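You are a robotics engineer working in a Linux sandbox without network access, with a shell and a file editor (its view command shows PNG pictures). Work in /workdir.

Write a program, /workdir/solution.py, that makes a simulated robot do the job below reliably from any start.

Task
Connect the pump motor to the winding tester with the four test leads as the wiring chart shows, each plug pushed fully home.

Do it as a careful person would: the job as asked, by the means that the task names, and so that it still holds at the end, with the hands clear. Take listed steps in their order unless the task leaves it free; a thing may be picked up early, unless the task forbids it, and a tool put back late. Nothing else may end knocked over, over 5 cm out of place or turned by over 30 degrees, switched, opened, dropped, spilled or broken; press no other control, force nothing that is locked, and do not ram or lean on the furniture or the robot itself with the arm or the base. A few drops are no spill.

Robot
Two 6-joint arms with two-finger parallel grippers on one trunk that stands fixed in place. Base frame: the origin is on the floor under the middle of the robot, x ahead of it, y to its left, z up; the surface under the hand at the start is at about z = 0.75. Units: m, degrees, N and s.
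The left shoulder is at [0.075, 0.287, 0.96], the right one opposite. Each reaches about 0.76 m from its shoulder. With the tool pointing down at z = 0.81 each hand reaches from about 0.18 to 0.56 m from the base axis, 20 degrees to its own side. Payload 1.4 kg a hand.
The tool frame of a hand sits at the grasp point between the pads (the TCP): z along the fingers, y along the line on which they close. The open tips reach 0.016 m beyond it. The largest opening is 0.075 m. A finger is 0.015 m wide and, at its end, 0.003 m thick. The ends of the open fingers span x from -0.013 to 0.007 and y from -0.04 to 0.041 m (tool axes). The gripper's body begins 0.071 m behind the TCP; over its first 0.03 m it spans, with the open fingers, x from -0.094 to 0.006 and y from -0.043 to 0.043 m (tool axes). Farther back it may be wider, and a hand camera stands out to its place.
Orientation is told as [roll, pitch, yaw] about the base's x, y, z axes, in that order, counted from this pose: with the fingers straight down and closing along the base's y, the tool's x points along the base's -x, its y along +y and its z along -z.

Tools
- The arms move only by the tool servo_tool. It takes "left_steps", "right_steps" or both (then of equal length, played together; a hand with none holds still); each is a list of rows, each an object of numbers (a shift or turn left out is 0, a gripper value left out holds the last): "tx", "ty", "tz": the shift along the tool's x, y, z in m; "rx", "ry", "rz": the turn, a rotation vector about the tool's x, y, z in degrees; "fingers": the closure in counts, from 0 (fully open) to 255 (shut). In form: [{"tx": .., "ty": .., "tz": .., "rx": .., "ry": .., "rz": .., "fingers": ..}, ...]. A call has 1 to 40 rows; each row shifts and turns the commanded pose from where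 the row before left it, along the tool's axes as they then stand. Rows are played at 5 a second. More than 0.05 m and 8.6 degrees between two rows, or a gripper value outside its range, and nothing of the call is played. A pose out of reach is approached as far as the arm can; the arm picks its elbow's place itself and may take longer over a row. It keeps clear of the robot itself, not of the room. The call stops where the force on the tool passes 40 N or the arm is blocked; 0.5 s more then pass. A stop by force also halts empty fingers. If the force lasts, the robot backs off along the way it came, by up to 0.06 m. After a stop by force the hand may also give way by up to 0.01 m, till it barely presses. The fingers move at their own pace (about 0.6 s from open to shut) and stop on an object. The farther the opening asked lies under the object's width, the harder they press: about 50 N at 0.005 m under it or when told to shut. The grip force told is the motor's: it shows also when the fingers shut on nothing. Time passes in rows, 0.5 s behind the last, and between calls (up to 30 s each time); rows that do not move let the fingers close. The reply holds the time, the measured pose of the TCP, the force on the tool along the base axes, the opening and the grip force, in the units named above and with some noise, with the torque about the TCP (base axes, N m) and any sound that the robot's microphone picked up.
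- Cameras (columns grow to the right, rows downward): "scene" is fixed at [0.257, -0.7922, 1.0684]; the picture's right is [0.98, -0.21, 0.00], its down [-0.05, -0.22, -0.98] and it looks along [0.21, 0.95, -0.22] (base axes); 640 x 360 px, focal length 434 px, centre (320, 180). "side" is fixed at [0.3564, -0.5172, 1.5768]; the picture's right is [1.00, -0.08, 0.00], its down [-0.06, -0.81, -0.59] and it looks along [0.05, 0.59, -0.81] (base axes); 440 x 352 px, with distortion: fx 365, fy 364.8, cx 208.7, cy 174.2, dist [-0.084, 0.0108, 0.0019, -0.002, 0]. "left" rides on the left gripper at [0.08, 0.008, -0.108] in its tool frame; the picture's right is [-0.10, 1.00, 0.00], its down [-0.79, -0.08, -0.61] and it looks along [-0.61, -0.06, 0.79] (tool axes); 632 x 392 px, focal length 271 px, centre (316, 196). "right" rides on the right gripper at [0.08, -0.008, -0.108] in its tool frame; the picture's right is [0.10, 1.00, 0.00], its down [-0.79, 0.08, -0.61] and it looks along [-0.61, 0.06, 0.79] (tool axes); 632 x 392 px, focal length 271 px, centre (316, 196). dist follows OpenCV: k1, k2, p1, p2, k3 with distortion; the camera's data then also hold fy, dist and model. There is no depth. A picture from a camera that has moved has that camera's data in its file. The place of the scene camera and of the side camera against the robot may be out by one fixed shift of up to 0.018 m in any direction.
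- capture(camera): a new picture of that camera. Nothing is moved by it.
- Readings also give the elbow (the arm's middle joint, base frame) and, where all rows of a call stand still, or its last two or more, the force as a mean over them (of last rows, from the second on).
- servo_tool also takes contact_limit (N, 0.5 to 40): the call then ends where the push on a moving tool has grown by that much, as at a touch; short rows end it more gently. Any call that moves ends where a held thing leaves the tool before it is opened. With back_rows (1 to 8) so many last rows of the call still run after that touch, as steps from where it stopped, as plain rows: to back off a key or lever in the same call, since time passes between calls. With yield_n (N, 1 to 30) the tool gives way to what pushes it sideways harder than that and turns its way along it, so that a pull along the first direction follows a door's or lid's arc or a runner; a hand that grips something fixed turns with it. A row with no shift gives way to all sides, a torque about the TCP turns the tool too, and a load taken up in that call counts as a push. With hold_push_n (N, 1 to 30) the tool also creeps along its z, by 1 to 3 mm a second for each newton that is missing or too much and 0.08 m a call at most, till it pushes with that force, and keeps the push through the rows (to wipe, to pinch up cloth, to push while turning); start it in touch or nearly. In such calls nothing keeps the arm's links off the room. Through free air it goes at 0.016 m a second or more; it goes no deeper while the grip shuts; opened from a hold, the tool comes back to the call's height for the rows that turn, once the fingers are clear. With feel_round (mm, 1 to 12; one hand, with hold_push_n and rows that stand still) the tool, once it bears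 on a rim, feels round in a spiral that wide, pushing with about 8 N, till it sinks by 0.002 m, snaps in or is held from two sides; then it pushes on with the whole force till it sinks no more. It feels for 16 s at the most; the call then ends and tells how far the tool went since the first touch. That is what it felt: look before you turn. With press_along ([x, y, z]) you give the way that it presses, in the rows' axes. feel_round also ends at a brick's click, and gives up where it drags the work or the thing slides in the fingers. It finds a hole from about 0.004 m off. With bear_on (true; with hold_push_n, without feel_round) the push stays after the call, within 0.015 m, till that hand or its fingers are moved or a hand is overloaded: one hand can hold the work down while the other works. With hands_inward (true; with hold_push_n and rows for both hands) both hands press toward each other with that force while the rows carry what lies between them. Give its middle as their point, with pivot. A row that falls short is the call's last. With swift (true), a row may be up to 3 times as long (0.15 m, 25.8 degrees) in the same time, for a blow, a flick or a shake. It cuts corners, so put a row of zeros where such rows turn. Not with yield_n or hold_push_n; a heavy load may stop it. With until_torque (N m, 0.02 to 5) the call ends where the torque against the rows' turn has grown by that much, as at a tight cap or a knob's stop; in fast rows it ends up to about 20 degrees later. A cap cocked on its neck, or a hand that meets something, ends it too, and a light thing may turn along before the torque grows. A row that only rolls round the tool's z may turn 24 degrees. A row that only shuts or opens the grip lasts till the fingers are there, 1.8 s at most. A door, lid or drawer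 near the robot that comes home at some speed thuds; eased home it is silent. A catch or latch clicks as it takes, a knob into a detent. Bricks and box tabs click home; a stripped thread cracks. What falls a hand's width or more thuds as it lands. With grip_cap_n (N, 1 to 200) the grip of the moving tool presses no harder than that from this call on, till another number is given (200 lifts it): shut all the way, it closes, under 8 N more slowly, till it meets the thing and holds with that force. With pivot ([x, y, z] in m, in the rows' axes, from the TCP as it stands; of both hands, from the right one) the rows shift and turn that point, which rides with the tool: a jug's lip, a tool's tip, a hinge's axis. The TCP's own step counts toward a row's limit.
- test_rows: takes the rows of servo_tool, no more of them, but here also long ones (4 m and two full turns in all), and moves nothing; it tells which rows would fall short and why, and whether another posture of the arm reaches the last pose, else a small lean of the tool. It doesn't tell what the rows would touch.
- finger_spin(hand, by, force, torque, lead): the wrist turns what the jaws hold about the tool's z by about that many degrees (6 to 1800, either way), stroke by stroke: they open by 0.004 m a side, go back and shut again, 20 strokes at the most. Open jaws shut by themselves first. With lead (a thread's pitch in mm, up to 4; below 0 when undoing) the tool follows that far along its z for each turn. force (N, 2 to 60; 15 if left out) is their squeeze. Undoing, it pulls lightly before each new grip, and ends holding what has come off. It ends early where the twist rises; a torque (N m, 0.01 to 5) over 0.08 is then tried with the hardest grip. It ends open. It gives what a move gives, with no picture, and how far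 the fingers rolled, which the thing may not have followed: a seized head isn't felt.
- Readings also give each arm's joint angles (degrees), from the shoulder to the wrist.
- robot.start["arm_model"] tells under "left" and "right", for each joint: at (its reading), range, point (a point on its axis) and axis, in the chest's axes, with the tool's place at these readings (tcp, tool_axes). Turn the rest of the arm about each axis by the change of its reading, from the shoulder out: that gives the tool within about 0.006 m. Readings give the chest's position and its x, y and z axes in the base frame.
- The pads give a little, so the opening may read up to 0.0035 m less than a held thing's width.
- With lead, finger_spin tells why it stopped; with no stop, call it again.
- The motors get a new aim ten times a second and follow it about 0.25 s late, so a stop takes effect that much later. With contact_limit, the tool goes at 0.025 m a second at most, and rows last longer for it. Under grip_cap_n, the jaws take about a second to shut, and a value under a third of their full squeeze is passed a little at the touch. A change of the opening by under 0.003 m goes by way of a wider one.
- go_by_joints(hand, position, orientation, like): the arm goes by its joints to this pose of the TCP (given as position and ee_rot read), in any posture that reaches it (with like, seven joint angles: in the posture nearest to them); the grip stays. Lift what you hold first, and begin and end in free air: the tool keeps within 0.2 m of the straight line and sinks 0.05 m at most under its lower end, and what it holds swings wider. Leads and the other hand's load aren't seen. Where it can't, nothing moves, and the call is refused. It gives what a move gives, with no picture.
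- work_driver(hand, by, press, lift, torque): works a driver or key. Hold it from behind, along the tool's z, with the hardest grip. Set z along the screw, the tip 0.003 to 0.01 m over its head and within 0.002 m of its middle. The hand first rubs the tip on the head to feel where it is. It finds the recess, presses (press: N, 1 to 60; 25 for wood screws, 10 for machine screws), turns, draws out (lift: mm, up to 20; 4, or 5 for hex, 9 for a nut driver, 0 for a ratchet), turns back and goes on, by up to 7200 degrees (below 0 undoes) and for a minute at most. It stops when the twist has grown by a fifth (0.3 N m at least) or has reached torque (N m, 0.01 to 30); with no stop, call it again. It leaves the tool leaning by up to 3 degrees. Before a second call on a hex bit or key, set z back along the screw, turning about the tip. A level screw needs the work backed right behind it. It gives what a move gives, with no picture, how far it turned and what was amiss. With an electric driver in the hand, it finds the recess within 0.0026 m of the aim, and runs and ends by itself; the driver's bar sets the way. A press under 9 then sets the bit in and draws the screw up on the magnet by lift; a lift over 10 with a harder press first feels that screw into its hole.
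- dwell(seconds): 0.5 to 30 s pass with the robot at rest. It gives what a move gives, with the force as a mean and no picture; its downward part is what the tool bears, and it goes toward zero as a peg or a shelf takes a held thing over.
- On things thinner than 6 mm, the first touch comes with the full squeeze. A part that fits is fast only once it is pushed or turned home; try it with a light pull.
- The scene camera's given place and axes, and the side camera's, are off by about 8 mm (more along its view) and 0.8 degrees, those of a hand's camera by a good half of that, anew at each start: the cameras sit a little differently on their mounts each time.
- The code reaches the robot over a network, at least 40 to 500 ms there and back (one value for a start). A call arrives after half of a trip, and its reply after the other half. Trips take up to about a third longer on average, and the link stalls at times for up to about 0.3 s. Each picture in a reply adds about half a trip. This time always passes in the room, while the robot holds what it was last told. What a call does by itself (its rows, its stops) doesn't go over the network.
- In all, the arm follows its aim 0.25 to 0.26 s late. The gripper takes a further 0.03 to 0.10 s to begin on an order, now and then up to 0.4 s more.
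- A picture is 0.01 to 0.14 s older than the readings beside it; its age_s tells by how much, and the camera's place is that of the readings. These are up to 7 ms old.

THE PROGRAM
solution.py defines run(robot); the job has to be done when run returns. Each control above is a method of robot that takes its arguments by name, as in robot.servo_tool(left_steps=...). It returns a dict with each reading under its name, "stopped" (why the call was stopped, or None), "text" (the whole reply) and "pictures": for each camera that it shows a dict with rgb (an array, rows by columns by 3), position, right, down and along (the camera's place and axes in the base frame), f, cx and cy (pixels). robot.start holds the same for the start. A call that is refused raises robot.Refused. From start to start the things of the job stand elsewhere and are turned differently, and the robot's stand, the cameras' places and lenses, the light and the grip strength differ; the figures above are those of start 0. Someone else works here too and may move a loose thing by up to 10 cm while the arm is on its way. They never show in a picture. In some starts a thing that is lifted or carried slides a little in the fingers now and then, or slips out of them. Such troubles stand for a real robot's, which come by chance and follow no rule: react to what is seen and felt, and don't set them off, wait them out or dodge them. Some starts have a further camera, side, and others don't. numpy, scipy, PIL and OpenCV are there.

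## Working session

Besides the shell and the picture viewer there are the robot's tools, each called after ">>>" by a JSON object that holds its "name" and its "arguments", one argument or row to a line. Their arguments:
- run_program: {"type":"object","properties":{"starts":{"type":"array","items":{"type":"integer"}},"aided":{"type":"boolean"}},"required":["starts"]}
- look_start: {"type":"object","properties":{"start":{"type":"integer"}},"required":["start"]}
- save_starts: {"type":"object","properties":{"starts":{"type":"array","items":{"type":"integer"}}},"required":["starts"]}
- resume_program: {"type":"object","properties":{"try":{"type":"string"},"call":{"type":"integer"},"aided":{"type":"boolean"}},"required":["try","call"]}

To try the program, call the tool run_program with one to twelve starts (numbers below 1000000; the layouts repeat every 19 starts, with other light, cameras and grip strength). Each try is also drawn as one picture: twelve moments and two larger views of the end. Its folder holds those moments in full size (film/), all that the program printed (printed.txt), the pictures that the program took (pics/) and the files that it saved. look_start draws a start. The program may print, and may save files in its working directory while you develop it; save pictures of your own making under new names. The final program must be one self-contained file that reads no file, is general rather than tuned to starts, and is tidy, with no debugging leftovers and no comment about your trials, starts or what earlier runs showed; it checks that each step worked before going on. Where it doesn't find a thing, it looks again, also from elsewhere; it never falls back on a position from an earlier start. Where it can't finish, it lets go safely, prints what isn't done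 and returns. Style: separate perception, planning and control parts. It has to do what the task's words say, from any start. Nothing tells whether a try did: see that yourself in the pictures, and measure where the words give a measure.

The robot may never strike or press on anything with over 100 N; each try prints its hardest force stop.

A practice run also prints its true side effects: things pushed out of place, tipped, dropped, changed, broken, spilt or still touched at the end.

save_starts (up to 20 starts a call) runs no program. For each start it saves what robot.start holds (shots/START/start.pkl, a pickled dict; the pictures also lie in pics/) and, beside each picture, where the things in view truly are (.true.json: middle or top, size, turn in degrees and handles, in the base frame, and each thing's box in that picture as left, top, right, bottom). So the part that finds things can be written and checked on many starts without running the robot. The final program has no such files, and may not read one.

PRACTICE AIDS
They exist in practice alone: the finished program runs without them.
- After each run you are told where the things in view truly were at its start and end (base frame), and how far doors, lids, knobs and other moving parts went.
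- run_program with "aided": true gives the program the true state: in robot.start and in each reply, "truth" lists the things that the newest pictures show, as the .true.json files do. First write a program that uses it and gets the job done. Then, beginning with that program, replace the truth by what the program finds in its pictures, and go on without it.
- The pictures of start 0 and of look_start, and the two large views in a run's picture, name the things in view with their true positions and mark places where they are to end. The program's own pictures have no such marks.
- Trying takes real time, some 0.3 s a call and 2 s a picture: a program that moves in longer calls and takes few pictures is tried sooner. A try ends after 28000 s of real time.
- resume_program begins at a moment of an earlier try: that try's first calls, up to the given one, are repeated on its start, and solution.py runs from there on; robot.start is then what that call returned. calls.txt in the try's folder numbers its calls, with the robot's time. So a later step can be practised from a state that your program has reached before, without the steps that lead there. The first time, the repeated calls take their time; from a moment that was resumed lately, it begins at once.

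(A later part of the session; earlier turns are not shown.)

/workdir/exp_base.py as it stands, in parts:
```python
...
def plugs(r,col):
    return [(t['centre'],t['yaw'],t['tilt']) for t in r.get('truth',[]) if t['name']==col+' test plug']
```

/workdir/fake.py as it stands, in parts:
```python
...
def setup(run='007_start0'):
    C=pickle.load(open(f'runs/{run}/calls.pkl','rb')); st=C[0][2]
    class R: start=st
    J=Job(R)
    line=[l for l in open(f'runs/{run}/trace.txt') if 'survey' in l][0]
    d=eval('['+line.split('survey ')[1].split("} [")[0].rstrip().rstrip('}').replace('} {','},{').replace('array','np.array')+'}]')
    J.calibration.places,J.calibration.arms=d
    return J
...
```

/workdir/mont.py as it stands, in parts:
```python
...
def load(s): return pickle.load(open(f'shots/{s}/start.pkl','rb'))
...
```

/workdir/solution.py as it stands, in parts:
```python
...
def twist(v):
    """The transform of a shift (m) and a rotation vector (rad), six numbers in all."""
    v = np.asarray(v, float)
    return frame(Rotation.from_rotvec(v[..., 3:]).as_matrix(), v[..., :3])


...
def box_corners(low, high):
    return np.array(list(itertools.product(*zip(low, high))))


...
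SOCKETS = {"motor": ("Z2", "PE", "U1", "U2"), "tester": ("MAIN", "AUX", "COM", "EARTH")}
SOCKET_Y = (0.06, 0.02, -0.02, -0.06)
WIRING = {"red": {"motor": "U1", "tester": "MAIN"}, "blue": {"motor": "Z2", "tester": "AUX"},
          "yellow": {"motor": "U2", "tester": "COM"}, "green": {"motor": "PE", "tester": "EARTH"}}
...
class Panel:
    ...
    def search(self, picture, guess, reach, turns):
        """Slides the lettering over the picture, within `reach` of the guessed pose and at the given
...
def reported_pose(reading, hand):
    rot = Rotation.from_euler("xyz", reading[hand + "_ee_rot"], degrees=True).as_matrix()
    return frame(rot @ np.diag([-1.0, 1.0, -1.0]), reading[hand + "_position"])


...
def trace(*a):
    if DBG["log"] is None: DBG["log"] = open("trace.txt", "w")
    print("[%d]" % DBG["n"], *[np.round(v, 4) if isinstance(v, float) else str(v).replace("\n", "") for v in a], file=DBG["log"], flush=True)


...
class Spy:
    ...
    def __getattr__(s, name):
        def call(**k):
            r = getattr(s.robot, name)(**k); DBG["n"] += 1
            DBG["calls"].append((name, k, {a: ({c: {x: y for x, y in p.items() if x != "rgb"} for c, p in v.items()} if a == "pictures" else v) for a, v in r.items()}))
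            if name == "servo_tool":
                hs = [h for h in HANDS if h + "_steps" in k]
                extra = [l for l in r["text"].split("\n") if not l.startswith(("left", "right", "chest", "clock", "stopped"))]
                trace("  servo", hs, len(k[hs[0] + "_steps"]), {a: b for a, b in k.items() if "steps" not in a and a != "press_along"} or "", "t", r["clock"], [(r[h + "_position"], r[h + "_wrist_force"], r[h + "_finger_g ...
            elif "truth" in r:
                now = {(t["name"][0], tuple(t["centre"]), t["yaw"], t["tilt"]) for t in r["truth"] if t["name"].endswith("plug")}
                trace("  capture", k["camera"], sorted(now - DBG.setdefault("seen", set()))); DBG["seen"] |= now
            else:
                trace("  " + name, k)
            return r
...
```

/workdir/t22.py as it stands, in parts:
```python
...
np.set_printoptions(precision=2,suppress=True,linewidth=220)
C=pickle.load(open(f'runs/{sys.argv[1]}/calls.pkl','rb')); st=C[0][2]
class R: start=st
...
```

View /workdir/runs/009_start2/film.png

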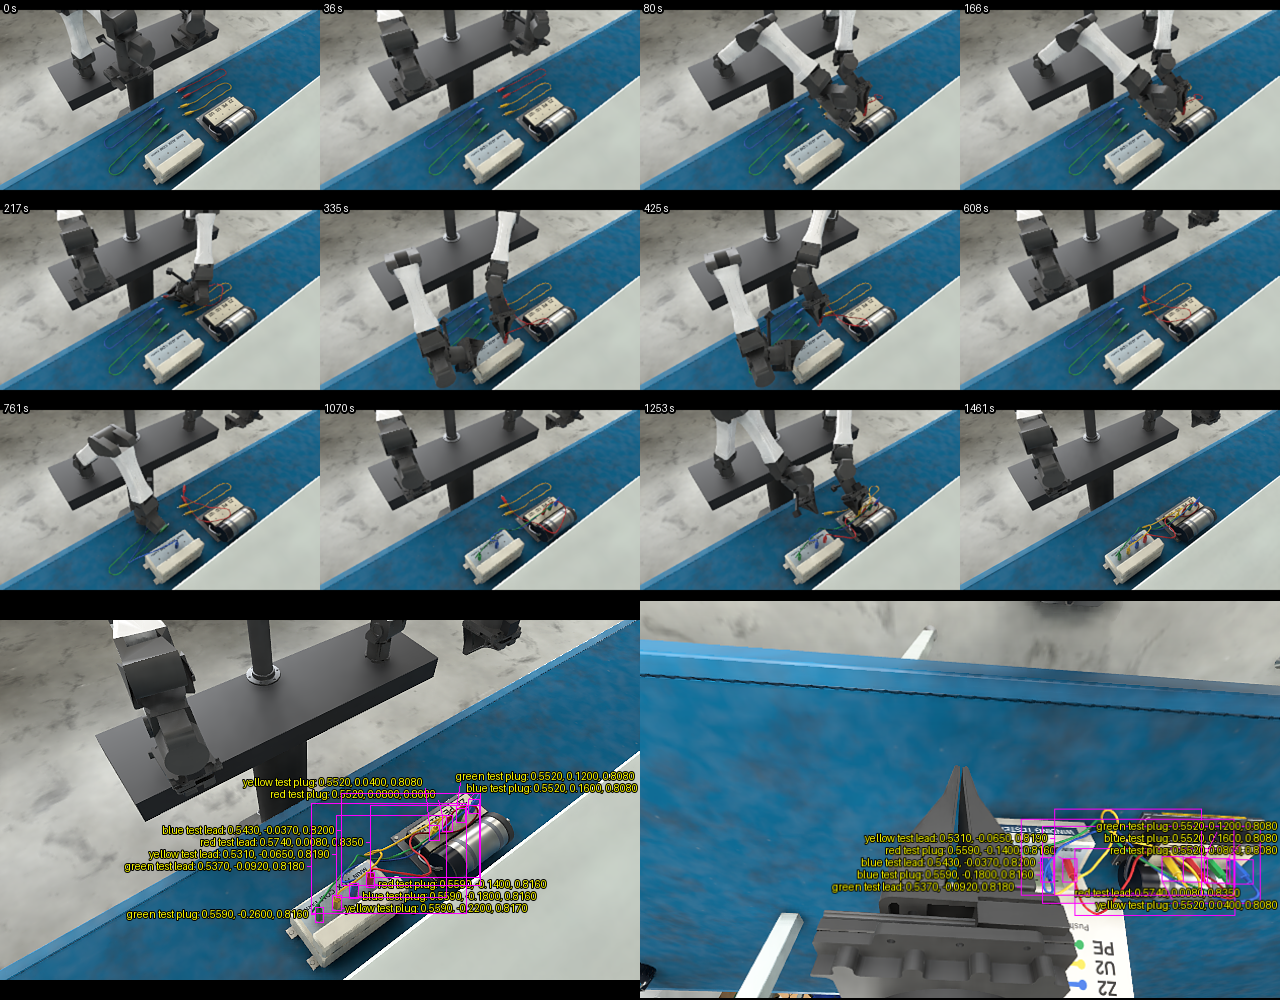

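```bash
cd /workdir && grep END runs/009*/trace.txt; cat > an.py <<'E'
import pickle,numpy as np,sys,re,glob
from solution import *
np.set_printoptions(precision=1,suppress=True,linewidth=220,sign='+')
for run in sys.argv[1:]:
    C=pickle.load(open(f'runs/{run}/calls.pkl','rb')); L=open(f'runs/{run}/trace.txt').read().split('\n')
    line=[l for l in L if 'survey' in l][0]
    P=eval(line.split('survey ')[1].split('} {')[0].replace('array','np.array')+'}')
    my=np.round(P['motor'][1]/0.05)*0.05; mx=np.round((P['motor'][0]-0.002)/0.05)*0.05+0.002
    dev={'motor':np.array([mx,my,0.7988]),'tester':np.array([mx+0.0072,my-0.3,0.807])}
    print('==',run,P['motor'][:2]*1000,mx,my)
    for l in L:
        m=re.match(r'\[(\d+)\] (\w+)',l)
        if not m: continue
        n,k=int(m[1]),m[2]
        if k=='STEP': end=eval(re.search(r"\('.*?'\)",l)[0]); hand='left' if ' left ' in l else 'right'; first=None
        if k=='watch':
            v=[float(x) for x in re.findall(r'-?\d+\.\d*(?:e-?\d+)?',l.split('watch')[1])]
            s=dev[end[1]]+[0,SOCKET_Y[SOCKETS[end[1]].index(WIRING[end[0]][end[1]])],0]
            T=[t for t in C[n][2].get('truth',[]) if t['name']==end[0]+' test plug']
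            t=min(T,key=lambda t:np.linalg.norm(np.array(t['centre'])-s)) if T else None
            est=np.array(v[8:11])-0.024*np.array(v[11:14])
            w=(n,'vis %.2f agr %.2f'%(v[6],v[7]),'est tip',np.array(v[8:11])*1000,'dir',np.degrees(v[11:13]),'true-est centre',t and (np.array(t['centre'])-s-est)*1000,'tilt',t and t['tilt'],'anch',anch)
            if first is None: first=np.array(v[:3])*1000
        if k=='plate': anch=l.split()[-1][:4]
        if k=='pushed' and 'servo' not in l and w:
            print(end[0][:3],end[1][:3],hand[0],l.split()[2][0],*w,'first',first); w=None; first=None
E
python an.py 009_start0 009_start1 009_start2 009_start3
```

```text
runs/009_start0/trace.txt:[548] END 2996.1469 93.6218
runs/009_start1/trace.txt:[387] END 2152.7738 89.4198
runs/009_start2/trace.txt:[620] END 3599.9552 107.8569
runs/009_start3/trace.txt:[571] END 1907.0364 82.354
== 009_start0 [+551.9 +191.3] 0.552 0.2
red mot r F 41 vis 0.46 agr 0.99 est tip [-0.3 +1.2 +2.7] dir [-0.2 +0.3] true-est centre [+2.2 -2.1 -0.5] tilt 0 anch 0.95 first [-0.5 -0.5 +0.6]
red mot r F 56 vis 0.45 agr 0.99 est tip [-0.2 +0.1 +3.1] dir [-0.2 +0. ] true-est centre [+2.1 -2.1 -0.9] tilt 1 anch 0.95 first [-0.6 +0.1 +2.2]
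red mot r F 66 vis 0.46 agr 0.98 est tip [+0.  -0.5 -1. ] dir [-0.5 -0.2] true-est centre [+0.8 -0.6 +0.2] tilt 1 anch 0.95 first [-0.3 -0.1 -1.3]
red mot l F 98 vis 0.27 agr 0.92 est tip [+0.4 -1.1 +3.2] dir [-0.2 -0.7] true-est centre [+1.5 +1.8 -2. ] tilt 1 anch 0.97 first [+1.4 -1.8 -0.4]
red mot l F 109 vis 0.22 agr 0.99 est tip [-0.8 -1.4 +3.8] dir [-0.6 -0.7] true-est centre [+1.6 +2.1 -2.6] tilt 1 anch 0.96 first [+1.  -0.1 -0.6]
red mot l T 120 vis 0.23 agr 0.99 est tip [-0.7 -0.8 +3.2] dir [-0.1 -0.4] true-est centre [+0.6 +1.6 -2. ] tilt 2 anch 0.96 first [+0.9 -0.  -1.5]
red tes l T 150 vis 0.40 agr 0.59 est tip [-0.3 -0.5 -0.2] dir [-0.9 -0.1] true-est centre [+1.7 +1.5 +1.2] tilt 1 anch 0.95 first [+0.5 -2.  +5.2]
yel mot l T 177 vis 0.40 agr 1.00 est tip [-0.5 -1.1 +5.1] dir [+0.  -0.6] true-est centre [+1.5 +1.9 +0.1] tilt 1 anch 0.92 first [+1.1 -1.3 +1.5]
yel tes l F 205 vis 0.60 agr 0.85 est tip [-0.5 -1.2 +0.7] dir [-1.4 -0.1] true-est centre [+1.7 +3.2 +0.3] tilt 2 anch 0.94 first [+1.4 -4.2 +4.9]
blu tes r F 235 vis 0.30 agr 0.99 est tip [-0.6 -0.7 +1.7] dir [-0.8 -0. ] true-est centre [-0.9 +1.7 +3.3] tilt 3 anch 0.87 first [-0.1 -2.9 +0.8]
blu tes r F 245 vis 0.29 agr 0.98 est tip [+1.2 +0.1 +2.7] dir [+0.8 +0. ] true-est centre [-2.1 +1.9 +4.3] tilt 4 anch 0.87 first [+0.1 -2.7 -1.2]
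blu tes r F 258 vis 0.27 agr 0.96 est tip [-0.5 -0.9 -0.5] dir [+0.5 +0. ] true-est centre [-2.5 +1.9 +4.5] tilt 4 anch 0.89 first [+0.2 -1.4 -1.7]
blu tes r F 288 vis 0.24 agr 0.99 est tip [+0.2 -0.  +1.1] dir [-0.7 -0.1] true-est centre [-1.7 -0.1 +2.9] tilt 7 anch 0.89 first [-0.2 -3.7 +1.4]
blu mot l T 336 vis 0.14 agr 1.00 est tip [+0.8 -0.2 +3. ] dir [+0.3 -0.2] true-est centre [-0.7 -0.9 +0.2] tilt 1 anch 0.96 first [+0.3 -2.5 -1.2]
gre tes l F 369 vis 0.27 agr 0.77 est tip [-2.  +0.5 +3.7] dir [-1.  +0.3] true-est centre [+3.4 +2.6 -3.7] tilt 3 anch 0.92 first [+0.5 -1.7 +0.1]
gre tes l F 383 vis 0.26 agr 0.84 est tip [+0.4 -1.4 +2.8] dir [+0.9 -0.8] true-est centre [+3.8 +3.1 -3.8] tilt 4 anch 0.91 first [+0.3 +0.9 -0.7]
gre tes l F 393 vis 0.26 agr 0.79 est tip [-0.9 -0.3 +2.7] dir [-0.6 -0.2] true-est centre [+3.4 +3.2 -3.7] tilt 2 anch 0.92 first [+0.5 +2.2 -0.1]
gre tes l F 424 vis 0.41 agr 0.60 est tip [-0.1 +0.1 -2.2] dir [+0.7 -0.5] true-est centre [+3.2 +3.7 +1.2] tilt 6 anch 0.91 first [+0.8 +2.1 +1.9]
gre tes l F 438 vis 0.35 agr 0.72 est tip [-2.5 +0.3 +1.7] dir [-7.  +1.6] true-est centre [+2.4 +3.4 +1.5] tilt 9 anch 0.92 first [-0.1 +3.  +2.3]
gre tes l F 454 vis 0.39 agr 0.74 est tip [-2.1 +1.6 +1.7] dir [-6.4 +2.8] true-est centre [+2.2 +3.6 +1.5] tilt 1 anch 0.92 first [-0.1 +2.1 +1.5]
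gre mot l T 486 vis 0.05 agr 0.82 est tip [-3.1 -2.2 -5.5] dir [-1.8 -0.4] true-est centre [ +1.3  +1.  +10.7] tilt 7 anch 0.93 first [-0.2 +4.1 +0.4]
gre tes r F 513 vis 0.53 agr 1.00 est tip [-0.1 +0.9 +3.3] dir [+0.4 +0.4] true-est centre [-0.9 +2.3 +2.7] tilt 2 anch 0.90 first [-0.2 -1.7 -0.7]
gre tes r T 524 vis 0.55 agr 1.00 est tip [-0.5 +0.2 +3.3] dir [+0.2 +0. ] true-est centre [-0.6 +0.8 +2.7] tilt 3 anch 0.89 first [-0.5 -0.4 -0.6]
== 009_start1 [+485.7 +157.7] 0.502 0.15000000000000002
red mot r F 41 vis 0.29 agr 0.98 est tip [+0.6 +0.6 +2.7] dir [+1.4 +0.3] true-est centre [+1.  -1.5 +0.5] tilt 2 anch 0.96 first [+0.2 -0.1 -2.8]
red mot r F 51 vis 0.33 agr 0.97 est tip [+0.8 +0.4 +2. ] dir [-2. -0.] true-est centre [+1.4 -1.4 +0.2] tilt 2 anch 0.96 first [-0.1 +3.6 -0.5]
red mot r F 64 vis 0.34 agr 0.92 est tip [+0.9 +0.9 +1.9] dir [+0.3 +0.2] true-est centre [+1.2 -0.8 +0.3] tilt 2 anch 0.95 first [+0.1 +4.8 +0.3]
yel mot l T 110 vis 0.35 agr 0.99 est tip [+0.3 +0.4 +2. ] dir [+0.4 -0.1] true-est centre [-0.1 -0.4 +2.2] tilt 2 anch 0.95 first [+0.3 -5.7 +2.4]
blu tes r T 165 vis 0.51 agr 0.57 est tip [+2.8 +1.1 -0.9] dir [-5.6 -0.6] true-est centre [-0.3 +0.6 +3. ] tilt 6 anch 0.93 first [-0.4 -4.1 +3.2]
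blu mot l F 195 vis 0.60 agr 0.77 est tip [-4.3 -2.1 +2.2] dir [-3.4 -0.8] true-est centre [+5.9 +2.8 -1. ] tilt 10 anch 0.97 first [+1.6 +1.7 -4.1]
blu mot l F 207 vis 0.69 agr 0.86 est tip [-1.  -0.6 +3.2] dir [+0.  -0.4] true-est centre [+3.  +3.4 -3. ] tilt 8 anch 0.97 first [+1.1 -0.6 +0.9]
blu mot l F 218 vis 0.69 agr 0.86 est tip [+2.  -0.7 +4.1] dir [+0.9 +0. ] true-est centre [+2.4 +2.7 -1.9] tilt 10 anch 0.97 first [+0.4 +0.1 +1.5]
blu mot r T 251 vis 0.26 agr 0.94 est tip [+1.  -0.7 +1. ] dir [+0.2 +0.1] true-est centre [+2.1 -1.3 +0.2] tilt 6 anch 0.97 first [+0.1 -5.2 +1.9]
gre tes r F 280 vis 0.31 agr 0.89 est tip [+0.5 -0.1 +4.3] dir [+0.3 +0.6] true-est centre [+0.4 -1.7 -1.3] tilt 2 anch 0.95 first [-0.6 -4.3 +1.4]
gre tes r T 293 vis 0.38 agr 0.80 est tip [+0.3 +0.4 +3.1] dir [+3.7 +0.6] true-est centre [+0.  -1.2 +1. ] tilt 4 anch 0.95 first [-1.  -1.9 -0.1]
gre mot r T 321 vis 0.31 agr 0.93 est tip [+0.  -1.  +2.6] dir [-1.9 -0.2] true-est centre [+1.2 -1.1 +0.6] tilt 4 anch 0.95 first [+0.1 -4.7 +0.2]
yel tes l F 347 vis 0.34 agr 1.00 est tip [+0.7 +0.7 +0.8] dir [-2.1 +0.2] true-est centre [+0.2 +1.4 +2.2] tilt 4 anch 0.92 first [+0.  +0.  +1.2]
yel tes l F 362 vis 0.35 agr 0.99 est tip [-0.1 +0.4 +2.1] dir [-0.7 +0.2] true-est centre [-1.4 -1.3 +4.9] tilt 3 anch 0.93 first [+0.1 -2.  +1. ]
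== 009_start2 [+545.6 +110.8] 0.552 0.1
red mot l F 41 vis 0.35 agr 0.98 est tip [+1.1 -0.  +4.9] dir [-0.2 +0.1] true-est centre [-0.2 -1.  +2.3] tilt 4 anch 0.96 first [+0.1 -3.2 -0.3]
red mot l F 51 vis 0.34 agr 0.99 est tip [-0.3 -0.7 +5.5] dir [-1.6 -0.2] true-est centre [+0.6 +0.6 +1.7] tilt 3 anch 0.96 first [-0.3 -0.1 -3.2]
red mot l F 63 vis 0.33 agr 0.99 est tip [-0.3 -0.3 -0.1] dir [+1.5 -0.1] true-est centre [-1.1 -0.7 +2.3] tilt 4 anch 0.96 first [-0.1 +1.1 -0.7]
red tes l F 108 vis 0.40 agr 0.87 est tip [-0.5 +0.2 +0.6] dir [-1.2 -0.1] true-est centre [+1.8 +1.8 +2.4] tilt 4 anch 0.95 first [+0.8 -4.9 +6.7]
red tes l F 118 vis 0.39 agr 0.94 est tip [+0.4 +0.8 +2.3] dir [-2.7 +0.1] true-est centre [+1.3 +1.2 +2.7] tilt 5 anch 0.96 first [+0.3 -0.2 +4.2]
red tes l F 128 vis 0.38 agr 0.96 est tip [-0.1 +0.9 +1.6] dir [-3.7 -0.2] true-est centre [+1.3 +1.  +2.5] tilt 5 anch 0.96 first [+0.1 -0.5 +2.2]
red tes l F 163 vis 0.30 agr 0.99 est tip [+0.4 +0.5 +2. ] dir [-0.6 +0. ] true-est centre [+1.1 +1.5 +1. ] tilt 7 anch 0.95 first [-0.3 -1.  -2.4]
red tes l F 173 vis 0.31 agr 0.98 est tip [+0.1 +0.7 +1.8] dir [-0.9 +0.1] true-est centre [+1.3 +1.3 +1.2] tilt 8 anch 0.95 first [-0.1 +0.8 +0.4]
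red tes l F 187 vis 0.29 agr 0.96 est tip [-1.2 +0.6 -0.2] dir [-1.2 +0.1] true-est centre [+1.5 +1.4 +1.2] tilt 7 anch 0.95 first [+0.1 -0.4 +0.8]
blu tes r F 271 vis 0.41 agr 0.65 est tip [+0.4 -1.3 +1. ] dir [+1.1 -0.5] true-est centre [-1.2 +3.1 +4. ] tilt 1 anch 0.95 first [-0.2 -2.6 -1.2]
blu tes r T 282 vis 0.32 agr 0.98 est tip [+1.  +0.7 +2.6] dir [+0.3 +0.4] true-est centre [-1.1 +1.5 +3.4] tilt 1 anch 0.95 first [-0.5 -0.4 -0.6]
blu mot r T 308 vis 0.26 agr 0.97 est tip [+0.6 -0.5 +3.2] dir [-0.1 -0.1] true-est centre [+0.3 +0.5 +1. ] tilt 1 anch 0.95 first [+0.2 -3.1 -0.9]
gre tes r T 335 vis 0.22 agr 1.00 est tip [+0.5 -0.3 +3.6] dir [+1.3 -0.1] true-est centre [-0.2 +2.3 +2.4] tilt 1 anch 0.95 first [-0.2 -2.3 -0.6]
gre mot r F 362 vis 0.38 agr 0.91 est tip [+1.1 -0.4 +0.8] dir [-2.1 +0.2] true-est centre [+0.  -0.5 +0.4] tilt 9 anch 0.95 first [+0.3 +0.8 -0.4]
gre mot r F 373 vis 0.37 agr 0.86 est tip [-0.1 -0.3 -1. ] dir [+1.1 -0.4] true-est centre [-0.4 +1.1 +1.2] tilt 3 anch 0.95 first [+0.1 -1.7 +0.4]
gre mot r T 382 vis 0.36 agr 0.88 est tip [+0.7 +0.3 +0.8] dir [-0.1 +0.1] true-est centre [+0.3 -1.3 +0.4] tilt 4 anch 0.94 first [+0.2 -0.4 +0. ]
red mot r F 411 vis 0.03 agr 0.75 est tip [ -1.7  +1.7 +10.8] dir [+0.5 +1.4] true-est centre [ +2.9  -4.1 -10.6] tilt 13 anch 0.96 first [-0.7 +2.2 -2.5]
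red mot r T 420 vis 0.23 agr 0.92 est tip [-0.3 +0.9 +2. ] dir [-0.1 +0.2] true-est centre [+0.2 +0.2 +1.2] tilt 6 anch 0.96 first [+0.3 +2.3 +0.3]
red tes r F 483 vis 0.31 agr 0.99 est tip [+0.6 -0.4 +3.2] dir [-0.3 -0.1] true-est centre [+1.1 +0.4 +1.8] tilt 1 anch 0.84 first [-0.5 -0.3 +0.2]
red tes r T 493 vis 0.31 agr 0.98 est tip [-0.5 -0.1 +4.7] dir [-0.9 -0.1] true-est centre [+0.9 -0.9 +2.3] tilt 2 anch 0.84 first [-0.7 -1.2 +0.3]
yel mot l F 523 vis 0.39 agr 0.99 est tip [-1.1 -0.5 +1.5] dir [-2.2 -0.8] true-est centre [+0.2 +1.2 +0.7] tilt 3 anch 0.92 first [+0.5 -3.2 +1.9]
yel mot l F 533 vis 0.39 agr 1.00 est tip [-0.7 -0.1 +2. ] dir [-2.4 -0.4] true-est centre [+0.7 +1.9 +0.2] tilt 2 anch 0.92 first [+0.7 -1.7 +0.3]
yel mot l T 544 vis 0.41 agr 1.00 est tip [-0.2 -0.8 +2.7] dir [+0.3 -0.5] true-est centre [+0.3 -0.4 +0.5] tilt 1 anch 0.92 first [+0.5 -1.3 -0.4]
yel tes r F 590 vis 0.18 agr 0.93 est tip [-0.2 -0.3 +2. ] dir [-0.6 +0.2] true-est centre [-1.2 +2.4 +4. ] tilt 7 anch 0.93 first [-0.1 -1.9 +1.1]
yel tes r T 600 vis 0.11 agr 0.93 est tip [-0.3 +0.3 +2.7] dir [-3.2 -0.1] true-est centre [-0.2 +0.7 +1.3] tilt 2 anch 0.87 first [-0.4 -1.4 -0.6]
== 009_start3 [+559.  +149.4] 0.552 0.15000000000000002
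yel mot r T 62 vis 0.33 agr 1.00 est tip [+0.4 +0.4 +2. ] dir [+1.1 +0.3] true-est centre [-1.  -1.3 +0.2] tilt 1 anch 0.97 first [-0.2 -5.3 -1.5]
blu tes r T 181 vis 0.35 agr 0.98 est tip [+0.3 +0.5 +3.1] dir [+0.3 -0. ] true-est centre [+0.6 -0.5 +1.9] tilt 1 anch 0.93 first [-0.7 -1.6 +0.5]
gre tes r F 249 vis 0.33 agr 0.89 est tip [+0.3 +1.4 +3.8] dir [-0.7 +0.8] true-est centre [+0.2 -1.  +0.2] tilt 3 anch 0.95 first [-0.5 +1.9 -1.6]
gre tes r T 260 vis 0.35 agr 0.90 est tip [+0.3 +0.1 +2.9] dir [-0.3 +0.3] true-est centre [-0.6 +0.  +1.1] tilt 3 anch 0.95 first [-0.8 +1.8 -0.4]
red tes l F 537 vis 0.66 agr 0.98 est tip [-2.6 -0.2 +4.5] dir [-1.7 +0.5] true-est centre [+2.7 +3.4 -0.5] tilt 7 anch 0.92 first [+0.2 -8.7 +0.4]
red tes l F 550 vis 0.46 agr 0.98 est tip [+0.4 -0.  +2.4] dir [+1.  -0.5] true-est centre [+1.8 +3.8 -0.4] tilt 5 anch 0.92 first [ -0.  -11.4  -1.5]
red tes l F 558 vis 0.49 agr 0.99 est tip [+0.7 -0.  +5.6] dir [+0.  +0.1] true-est centre [+2.1 +3.  -0.6] tilt 7 anch 0.92 first [-0.1 -8.3 -0.6]
```

```bash
cd /workdir && cat > pk.py <<'E'
import pickle,glob,re,numpy as np,cv2,json
def load(run):
    C=pickle.load(open(f'/workdir/runs/{run}/calls.pkl','rb'))
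    files=sorted(f for f in glob.glob(f'/workdir/runs/{run}/pics/*.png') if '/000_' not in f)
    files.sort(key=lambda f:int(f.split('/')[-1].split('_')[0]))
    caps=[n for n,c in enumerate(C) if c[0]=='capture']
    assert len(files)==len(caps),(len(files),len(caps))
    return C,dict(zip(caps,files))
def rgb(f): return cv2.imread(f)[...,::-1]
def tile(ims,c):
    ims=list(ims)
    while len(ims)%c: ims.append(np.zeros_like(ims[0]))
    return np.vstack([np.hstack(ims[i:i+c]) for i in range(0,len(ims),c)])
def label(im,t):
    im=np.ascontiguousarray(np.clip(im,0,255).astype(np.uint8)); cv2.putText(im,t,(3,14),0,0.5,(0,0,0),3); cv2.putText(im,t,(3,14),0,0.5,(255,255,0),1); return im
def show(im,name='a'): cv2.imwrite(f'/workdir/viz/{name}.png',np.clip(im[...,::-1] if im.ndim==3 else im,0,255).astype(np.uint8))
E
python - <<'E'
from pk import *
ims=[]
for run in ['009_start0','009_start1','009_start2','009_start3']:
    C,F=load(run); L=open(f'runs/{run}/trace.txt').read().split('\n'); after=False; k=0
    for l in L:
        if '] pushed' in l: after=True
        if '] STEP' in l: after=False
        if '] hold' in l and after:
            n=int(l[1:l.index(']')]); k+=1
            if k%3==1: ims.append(label(rgb(F[n])[40:260,156:476],run[-1]+' %d'%n))
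show(tile(ims[:16],4))
E
```

```text
(no output)
```

View /workdir/viz/a.png

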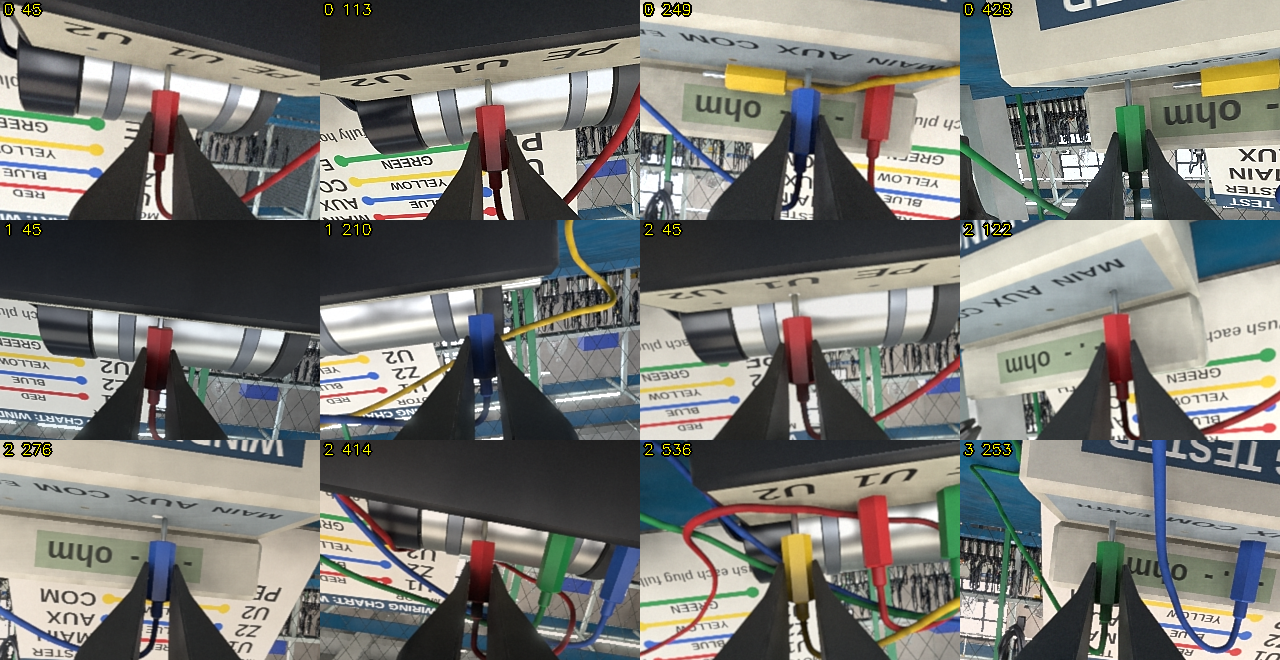

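```bash
cd /workdir && grep -E "^\[(2[3-9]|3[0-9]|4[0-9])\]" runs/009_start0/trace.txt | cut -c1-260 | grep -v "loose\|plate"; sed -n 38,44p runs/009_start0/calls.txt
```

```text
[23]   capture right []
[23] STEP 1.4255 ('red', 'motor') right [0.3144 0.0356 0.7567] False
[24]   servo ['left'] 7  t 37.6 [([0.2851, 0.341, 0.997], [1.3, -0.6, 1.3], 0.0749)]  
[25]   servo ['right'] 15  t 41.4 [([0.3006, 0.0682, 0.8013], [-1.9, -4.3, 0.5], 0.0304)]  
[26]   capture right []
[26] hover [0.3145 0.0346 0.7576] -73.2634 [ 0.0001 -0.001   0.    ]
[27]   servo ['right'] 1  t 43.0 [([0.2994, 0.0686, 0.7848], [-0.9, -2.2, 0.7], 0.0304)]  
[28]   servo ['right'] 7 {'contact_limit': 5} t 45.0 [([0.2995, 0.067, 0.773], [-0.3, -3.1, 0.1], 0.0304)] stopped in row 6 (right hand): the force on the tool changed by as much as was asked; the commanded  
[29]   servo ['right'] 4 {'contact_limit': 5} t 46.2 [([0.2993, 0.0669, 0.773], [-1.3, -5.0, 1.1], 0.0304)] stopped in row 2 (right hand): the force on the tool changed by as much as was asked; the commanded  
[29] touch 0.0067 [ 0.0004 -0.0019  0.0067]
[30]   servo ['right'] 1  t 47.4 [([0.2997, 0.0694, 0.7742], [-0.5, -3.5, 0.6], 0.0304)]  
[31]   servo ['right'] 1  t 48.6 [([0.2996, 0.0686, 0.7747], [-0.7, 1.3, 0.8], 0.0133)]  
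[32]   servo ['right'] 4  t 50.2 [([0.2991, 0.0681, 0.8236], [0.5, 3.8, 0.2], 0.0133)]  
[33]   capture right [('r', (0.316, 0.049, 0.805), -156.0, 91)]
[33] hold 0.0133 [-0.0008 -0.0005 -0.0008  0.1192 -0.0625 -0.104 ] 0.9206 0.9876
[34]   servo ['right'] 20  t 56.2 [([0.4919, 0.167, 0.8799], [0.1, -0.7, 0.4], 0.0133)]  
[35]   servo ['left'] 10  t 59.3 [([0.5218, 0.2921, 0.8687], [-3.1, -1.3, 0.1], 0.0023)]  
[36]   capture right [('r', (0.355, 0.059, 0.756), 145.0, 90), ('r', (0.507, 0.165, 0.851), 118.0, 8)]
[36] hold 0.0133 [ 0.0004 -0.0014  0.0007 -0.0479  0.0317 -0.0025] 0.9333 0.7325
[37]   servo ['right'] 3  t 61.2 [([0.5362, 0.1855, 0.8594], [-4.1, -5.2, 0.2], 0.0133)]  
[38]   capture left [('r', (0.552, 0.184, 0.832), 112.0, 4)]
[38] anchor left [ 0.0007  0.001  -0.0013  0.0117  0.0005  0.0002]
[38] watch [-0.0005 -0.0005  0.0006 -0.0819  0.0014  0.0049] 0.4382 1.0 tip [-0.0007  0.0014  0.0076] [-0.0724 -0.0268 -0.997 ]
[39]   servo ['right'] 1  t 63.4 [([0.5352, 0.181, 0.8516], [3.8, 4.9, -2.6], 0.0133)]  
[40]   servo ['right'] 1  t 64.4 [([0.5342, 0.1837, 0.8536], [3.8, 3.3, -1.7], 0.0133)]  
[41]   capture left [('r', (0.35, 0.063, 0.757), 141.0, 90), ('r', (0.554, 0.179, 0.825), 112.0, 0)]
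[41] anchor left [ 0.0007  0.0008 -0.0013  0.0111  0.002  -0.0004]
[41] watch [-0.0004 -0.     -0.0002 -0.0004 -0.0021 -0.0039] 0.457 0.9884 tip [-0.0003  0.0012  0.0027] [-0.0033  0.0054 -1.    ]
[42]   servo ['right'] 3 {'hold_push_n': 20, 'feel_round': 4} t 84.3 [([0.5401, 0.185, 0.8418], [2.6, 4.0, 7.3], 0.0129)]  ['the right tool went since the first touch: [0.0002, -0.0007, -0.0026]']
[42] pushed False [ 0.0065  0.0017 -0.0128]
[43]   servo ['right'] 3 {'hold_push_n': 28, 'feel_round': 1} t 101.4 [([0.5387, 0.186, 0.8403], [1.1, 1.5, 10.7], 0.0129)]  ['the right tool went since the first touch: [-0.0002, 0.0003, -0.0003]']
[43] pushed False [ 0.0051  0.0027 -0.0141]
[44]   servo ['right'] 2  t 102.6 [([0.5338, 0.1849, 0.8449], [0.0, -1.2, 4.9], 0.0129)]  
[45]   capture right [('r', (0.35, 0.064, 0.756), 141.0, 90), ('r', (0.555, 0.181, 0.822), 114.0, 2)]
[45] hold 0.0129 [ 0.0008 -0.0015 -0.0001  0.0035  0.0279  0.0102] 0.9292 0.8672
[46]   servo ['right'] 1  t 104.2 [([0.5321, 0.1803, 0.8477], [-2.2, -2.6, 3.1], 0.0129)]  
[47]   servo ['right'] 1  t 105.3 [([0.5296, 0.1799, 0.8501], [3.3, 3.7, 3.0], 0.0129)]  
[48]   servo ['right'] 1  t 106.3 [([0.5324, 0.1795, 0.852], [2.6, 5.9, -1.8], 0.0129)]  
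[49]   capture left [('r', (0.547, 0.176, 0.822), 113.0, 6)]
[49] anchor left [ 0.0003 -0.0005 -0.0001  0.0077  0.0021 -0.0017]
[49] watch [-0.0006  0.0001  0.0022 -0.0624 -0.001  -0.0107] 0.4934 0.9973 tip [-0.0056 -0.0056 -0.0021] [-0.0849 -0.0444 -0.9954]
38 61.5 s capture
39 63.4 s servo_tool
40 64.4 s servo_tool
41 64.8 s capture
42 84.3 s servo_tool
43 101.4 s servo_tool
44 102.6 s servo_tool
```

```bash
cd /workdir && cat > t23.py <<'E'
import pickle,numpy as np,sys
from solution import *
np.set_printoptions(precision=1,suppress=True,linewidth=220,sign='+')
C=pickle.load(open(f'runs/{sys.argv[1]}/calls.pkl','rb')); st=C[0][2]; h=sys.argv[2]
cmd=reported_pose(st,h); last=st
for n,(name,k,r) in enumerate(C):
    if name!='servo_tool': continue
    if h+'_steps' in k:
        m0=reported_pose(last,h); m1=reported_pose(r,h); D=np.eye(4)
        for row in k[h+'_steps']: D=D@twist(np.array([row.get(a,0) for a in('tx','ty','tz','rx','ry','rz')])*np.r_[1,1,1,[np.pi/180]*3])
        cmd=cmd@D
        def diff(a,b): return (a-b)[:3,3]*1000, np.degrees(Rotation.from_matrix(a[:3,:3]@b[:3,:3].T).as_rotvec())
        if int(sys.argv[3])<=n<=int(sys.argv[4]): print(n,len(k[h+'_steps']),'move',((m0@D)-m0)[:3,3]*1000,'H1',*diff(m1,cmd),'H2',*diff(m1,m0@D),'F',r[h+'_wrist_force'],'STOP' if r['stopped'] else '','PUSH' if 'hold_push_n' in k else '')
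        if r['stopped'] or 'hold_push_n' in k: cmd=m1
    last=r
E
python t23.py 009_start0 right 0 66; python t23.py 007_start0 right 0 95 | tail -9;  grep -h "] touch" runs/009*/trace.txt | awk '{printf "%s ", $3}'
```

```text
1 6 move [+159.   -66.1   -9.3] H1 [-1.9 -1.2 +1. ] [+0.3 -0.2 +0. ] H2 [-1.9 -1.2 +1. ] [+0.3 -0.2 +0. ] F [-3.2, -1.5, -1.9]  
4 7 move [+11.8  +6.9 -62.8] H1 [-1.2 -0.7 +0.7] [-0.1 -0.1 -0.2] H2 [+0.6 +0.2 -0.4] [-0.3 +0.1 -0.2] F [-2.7, -1.3, -2.1]  
7 14 move [-29.2 -19.1 +11.3] H1 [-1.5 +0.7 +0.1] [-0.2 +0.2 +0. ] H2 [-0.2 +1.3 -0.6] [-0.2 +0.2 +0.2] F [2.1, 0.5, 0.5]  
10 9 move [+63.2  +8.2 -14.5] H1 [-1.6 +0.1 -0.9] [+0.  +0.3 +0. ] H2 [-0.1 -0.6 -0.8] [+0.3 +0.1 -0. ] F [2.7, 0.3, 0.6]  
13 3 move [ +8.2  -8.1 -19.3] H1 [+0.2 +0.6 +0.7] [-0.1 +0.2 -0.1] H2 [+1.9 +0.6 +1.7] [-0.2 -0.1 -0.1] F [2.1, 1.4, -0.5]  
16 8 move [-154.6  +28.5  +50.2] H1 [-2.1 -0.2 +0.1] [-0.1 -0.1 +0.1] H2 [-2.5 -1.2 -1. ] [+0.  -0.3 +0.2] F [-1.2, -2.0, -0.7]  
19 7 move [ -21.3 -212.5  +30.8] H1 [-1.3 -0.4 +0.7] [-0.2 -0.1 -0.1] H2 [+0.6 -0.2 +0.2] [-0.1 -0.  -0.2] F [1.9, -0.2, 0.2]  
21 8 move [ +24.7 +216.3  -29. ] H1 [-0.7 +0.8 -0.2] [+0.1 +0.2 +0.1] H2 [+0.2 +1.2 -0. ] [+0.4 +0.3 +0.2] F [0.1, -0.5, 0.6]  
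25 15 move [ -25.  +188.3 -166.3] H1 [+0.1 -0.3 +0.2] [+0.1 +0.3 -0.4] H2 [+1.8 -1.4 -0.2] [-0.  -0.  -0.5] F [-1.9, -4.3, 0.5]  
27 1 move [ -1.7  +0.6 -16.9] H1 [+0.5 -0.4 +0.5] [+0.3 +0.  -0.3] H2 [+0.5 -0.2 +0.4] [+0.2 -0.2 +0.1] F [-0.9, -2.2, 0.7]  
28 7 move [ -0.4  +0.4 -26.4] H1 [ +1.   -2.3 +15.2] [-0.4 -0.5 +0.3] H2 [ +0.5  -2.  +14.6] [-0.7 -0.5 +0.6] F [-0.3, -3.1, 0.1] STOP 
29 4 move [ -0.5  +2.  -14.6] H1 [ +0.3  -2.1 +14.6] [-0.5 -0.3 +0.4] H2 [ +0.3  -2.1 +14.6] [-0.5 -0.3 +0.4] F [-1.3, -5.0, 1.1] STOP 
30 1 move [+0. +0. +1.] H1 [+0.4 +2.5 +0.2] [+0.2 +0.1 -0. ] H2 [+0.4 +2.5 +0.2] [+0.2 +0.1 -0. ] F [-0.5, -3.5, 0.6]  
31 1 move [+0. +0. +0.] H1 [+0.3 +1.7 +0.7] [+0.2 +0.2 -0.2] H2 [-0.1 -0.8 +0.5] [+0.1 +0.1 -0.1] F [-0.7, 1.3, 0.8]  
32 4 move [ -0.1  -0.4 +50.2] H1 [+0.  +1.3 -0.6] [+0.3 +0.1 -0. ] H2 [-0.4 -0.1 -1.3] [+0.1 -0.  +0.1] F [0.5, 3.8, 0.2]  
34 20 move [+192.7 +100.2  +56.3] H1 [+0.3 -0.4 -0.5] [+0.2 +0.5 -0.1] H2 [+0.1 -1.3 +0. ] [-0.2 +0.4 -0.1] F [0.1, -0.7, 0.4]  
37 3 move [+44.4 +17.6 -20.1] H1 [+0.1 +0.5 -1.3] [+0.3 +0.3 +0. ] H2 [-0.1 +1.  +0.1] [+0.2 -0.2 +0.1] F [-4.1, -5.2, 0.2]  
39 1 move [-1.9 -2.4 -6.3] H1 [+0.9 -1.6 -2.8] [+0.2 +0.5 -0.5] H2 [+0.9 -2.1 -1.5] [-0.2 +0.2 -0.5] F [3.8, 4.9, -2.6]  
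40 1 move [-0.9 +2.1 +1.5] H1 [+0.9 -1.  -2.3] [+0.4 +0.6 -0.5] H2 [-0.1 +0.6 +0.5] [+0.2 +0.1 +0. ] F [3.8, 3.3, -1.7]  
42 3 move [+0. +0. +0.] H1 [ +6.8  +0.3 -14.1] [+8.  -6.3 -0.3] H2 [ +5.9  +1.3 -11.8] [+7.6 -6.9 +0. ] F [2.6, 4.0, 7.3]  PUSH
43 3 move [+0. +0. +0.] H1 [-1.4 +1.  -1.5] [+0.1 -0.  -1.5] H2 [-1.4 +1.  -1.5] [+0.1 -0.  -1.5] F [1.1, 1.5, 10.7]  PUSH
44 2 move [ -4.6  -2.4 +19.4] H1 [ -0.3  +1.3 -14.8] [-1.8 +1.6 +0.6] H2 [ -0.3  +1.3 -14.8] [-1.8 +1.6 +0.6] F [0.0, -1.2, 4.9]  
46 1 move [ +1.6  -0.7 +15. ] H1 [ -3.2  -2.1 -27. ] [-3.9 +3.5 +1.3] H2 [ -3.3  -3.9 -12.2] [-2.1 +1.8 +0.7] F [-2.2, -2.6, 3.1]  
47 1 move [ +3.3  +3.9 +12.2] H1 [ -8.4  -5.5 -37.3] [-6.2 +5.4 +1.7] H2 [-5.8 -4.3 -9.8] [-2.3 +1.9 +0.4] F [3.3, 3.7, 3.0]  
48 1 move [+5.8 +4.3 +9.8] H1 [-10.6  -8.9 -46.1] [-7.6 +6.9 +1.8] H2 [-3.  -4.7 -7.9] [-1.4 +1.5 +0. ] F [2.6, 5.9, -1.8]  
50 1 move [+1.4 +3.6 +3.9] H1 [-11.2  -8.6 -49.2] [-7.7 +6.9 +1.9] H2 [-1.  -0.3 -2.5] [-0.1 +0.  +0.1] F [3.3, 4.1, -1.6]  
51 1 move [+1.  +0.3 +2.5] H1 [ -9.7  -7.  -46.6] [-7.5 +6.7 +1.9] H2 [+1.1 +1.2 +2.6] [+0.2 -0.2 +0. ] F [-1.7, -0.9, 0.4]  
52 1 move [-1.1 -1.2 -2.6] H1 [-10.9  -7.1 -46.5] [-7.7 +6.7 +2. ] H2 [-0.9 +0.2 -0.1] [-0.2 +0.  +0.1] F [3.4, 3.1, -1.8]  
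54 1 move [+1.1 -0.3 -2.8] H1 [-11.9  -8.4 -48.9] [-7.9 +7.1 +1.7] H2 [-0.7 -0.9 -2.3] [-0.2 +0.4 -0.3] F [2.4, 2.3, -0.5]  
55 1 move [+0.7 +0.9 +2.3] H1 [-11.8  -8.2 -48.7] [-7.9 +7.3 +1.5] H2 [-0.2 -0.2 +0.4] [-0.  +0.2 -0.2] F [-0.1, -0.1, -0.6]  
57 3 move [+0. +0. +0.] H1 [ -6.6 -10.6 -62.1] [+0.9 +0.6 +1.6] H2 [ +5.2  -2.4 -13.4] [+8.8 -6.6 -0. ] F [-2.7, -1.7, 11.3]  PUSH
58 3 move [+0. +0. +0.] H1 [-1.  +1.3 -0.2] [-0.2 -0.8 -1. ] H2 [-1.  +1.3 -0.2] [-0.2 -0.8 -1. ] F [-2.1, -1.8, 10.0]  PUSH
59 2 move [ -4.3  +1.  +19.7] H1 [ +1.4  +0.9 -14.6] [-2.2 +1.9 +0.2] H2 [ +1.4  +0.9 -14.6] [-2.2 +1.9 +0.2] F [0.0, -1.3, 5.7]  
61 1 move [ +0.7  +0.5 +15.3] H1 [ -3.2  -3.7 -26.7] [-4.9 +3.3 +0.4] H2 [ -5.   -5.1 -12.1] [-2.7 +1.4 +0.2] F [-0.5, -0.4, 3.0]  
62 1 move [ +5.   +5.1 +12.1] H1 [ -8.6  -9.  -38.3] [-7.3 +5.6 +1. ] H2 [ -6.1  -6.4 -10.9] [-2.4 +2.3 +0.6] F [-2.1, -1.4, 1.5]  
63 1 move [ +6.1  +6.4 +10.9] H1 [-10.8  -8.9 -45.1] [-8.4 +7.  +1.3] H2 [-3.2 -1.5 -5.6] [-1.1 +1.4 +0.3] F [-5.0, -4.8, -0.3]  
65 2 move [+1.3 +0.4 -2.2] H1 [-10.8 -10.  -46.8] [-8.5 +7.  +1.2] H2 [+0.3 -0.8 -1.4] [-0.1 +0.  -0.1] F [3.5, 3.4, -0.2]  
52 8 move [ -23.6 -218.1  +27.6] H1 [+0.1 -2.  -1.3] [-0.4 -0.8 -0.3] H2 [+1.8 -2.5 -1.2] [-0.3 -0.4 -0.3] F [1.7, 0.1, 0.3]  
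65 13 move [+244.3 +112.9 -112. ] H1 [+2.  -4.9 +0.7] [-0.6 -0.9 -0.1] H2 [-0.6 -0.4 -0.4] [-0.1 -0.1 +0.3] F [-3.8, 1.5, 0.3]  
84 11 move [-249.1 -109.2 +114.2] H1 [+1.7 -3.1 -3.8] [-0.4 -0.8 -0.2] H2 [+1.6 +0.3 -1.1] [+0.2 +0.2 -0.1] F [-0.6, -0.5, -1.0]  
86 10 move [ +23.  +214.7  -27.2] H1 [+1.3 -4.8 -3.4] [-0.4 -0.8 +0.1] H2 [-1.5 -1.4 +1.4] [-0.  -0.  +0.2] F [0.7, 0.5, 0.5]  
90 15 move [ -17.9 +188.1 -168.7] H1 [+2.6 -4.5 -6.3] [-0.3 -1.  -0.5] H2 [-0.9 +1.4 -1.2] [+0.1 -0.2 -0.5] F [-1.1, -4.4, 0.7]  
92 1 move [ +1.1  -2.1 -17.8] H1 [+2.3 -5.9 -6.6] [-0.8 -0.9 -0.5] H2 [-0.5 -1.3 -0.3] [-0.5 +0.1 -0. ] F [0.5, 2.8, -0.6]  
93 1 move [+0.5 +1.3 +0.3] H1 [+3.9 -4.9 -4.7] [-0.6 -0.9 -0.3] H2 [+1.6 +1.  +1.9] [+0.2 -0.  +0.2] F [-1.3, -2.1, 0.5]  
94 1 move [-1.6 -1.  -1.9] H1 [+3.7 -6.2 -6.9] [-0.7 -0.9 -0.1] H2 [-0.2 -1.3 -2.2] [-0.1 +0.1 +0.2] F [0.6, 3.0, -0.7]  
95 1 move [+0.2 +1.3 +2.2] H1 [+4.7 -5.2 -5.2] [-0.4 -0.9 +0.2] H2 [+1.1 +0.9 +1.8] [+0.3 -0.1 +0.3] F [-1.0, -3.8, -0.1]  
0.0067 0.0046 0.0038 0.0011 0.0043 0.0006 0.0003 -0.0021 0.0008 0.0038 0.0002 0.0005 0.0006 0.0036 0.0006 0.0043 0.0071 0.0033 0.0025 0.0009 0.0017 -0.0 0.0013 0.0066 0.012 0.0049 0.0027 0.0073 0.0075 0.0074 0.0073 0.0029 0.0014 -0.0005 -0.001 0.0002 -0.002 0.0009 -0.0006 None -0.0007 0.0057 0.0064 0.0158 0.0048 0.0027 0.0097 0.0093 0.0132 0.0004 -0.0017 -0.0006 -0.0003 0.0007 0.0072 0.0075 0.0077 0.0072 0.0101 0.0119 -0.001 -0.0016 -0.0017 -0.0004 0.0204 -0.0032 -0.0012 0.0078 0.0071 0.0057 
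```

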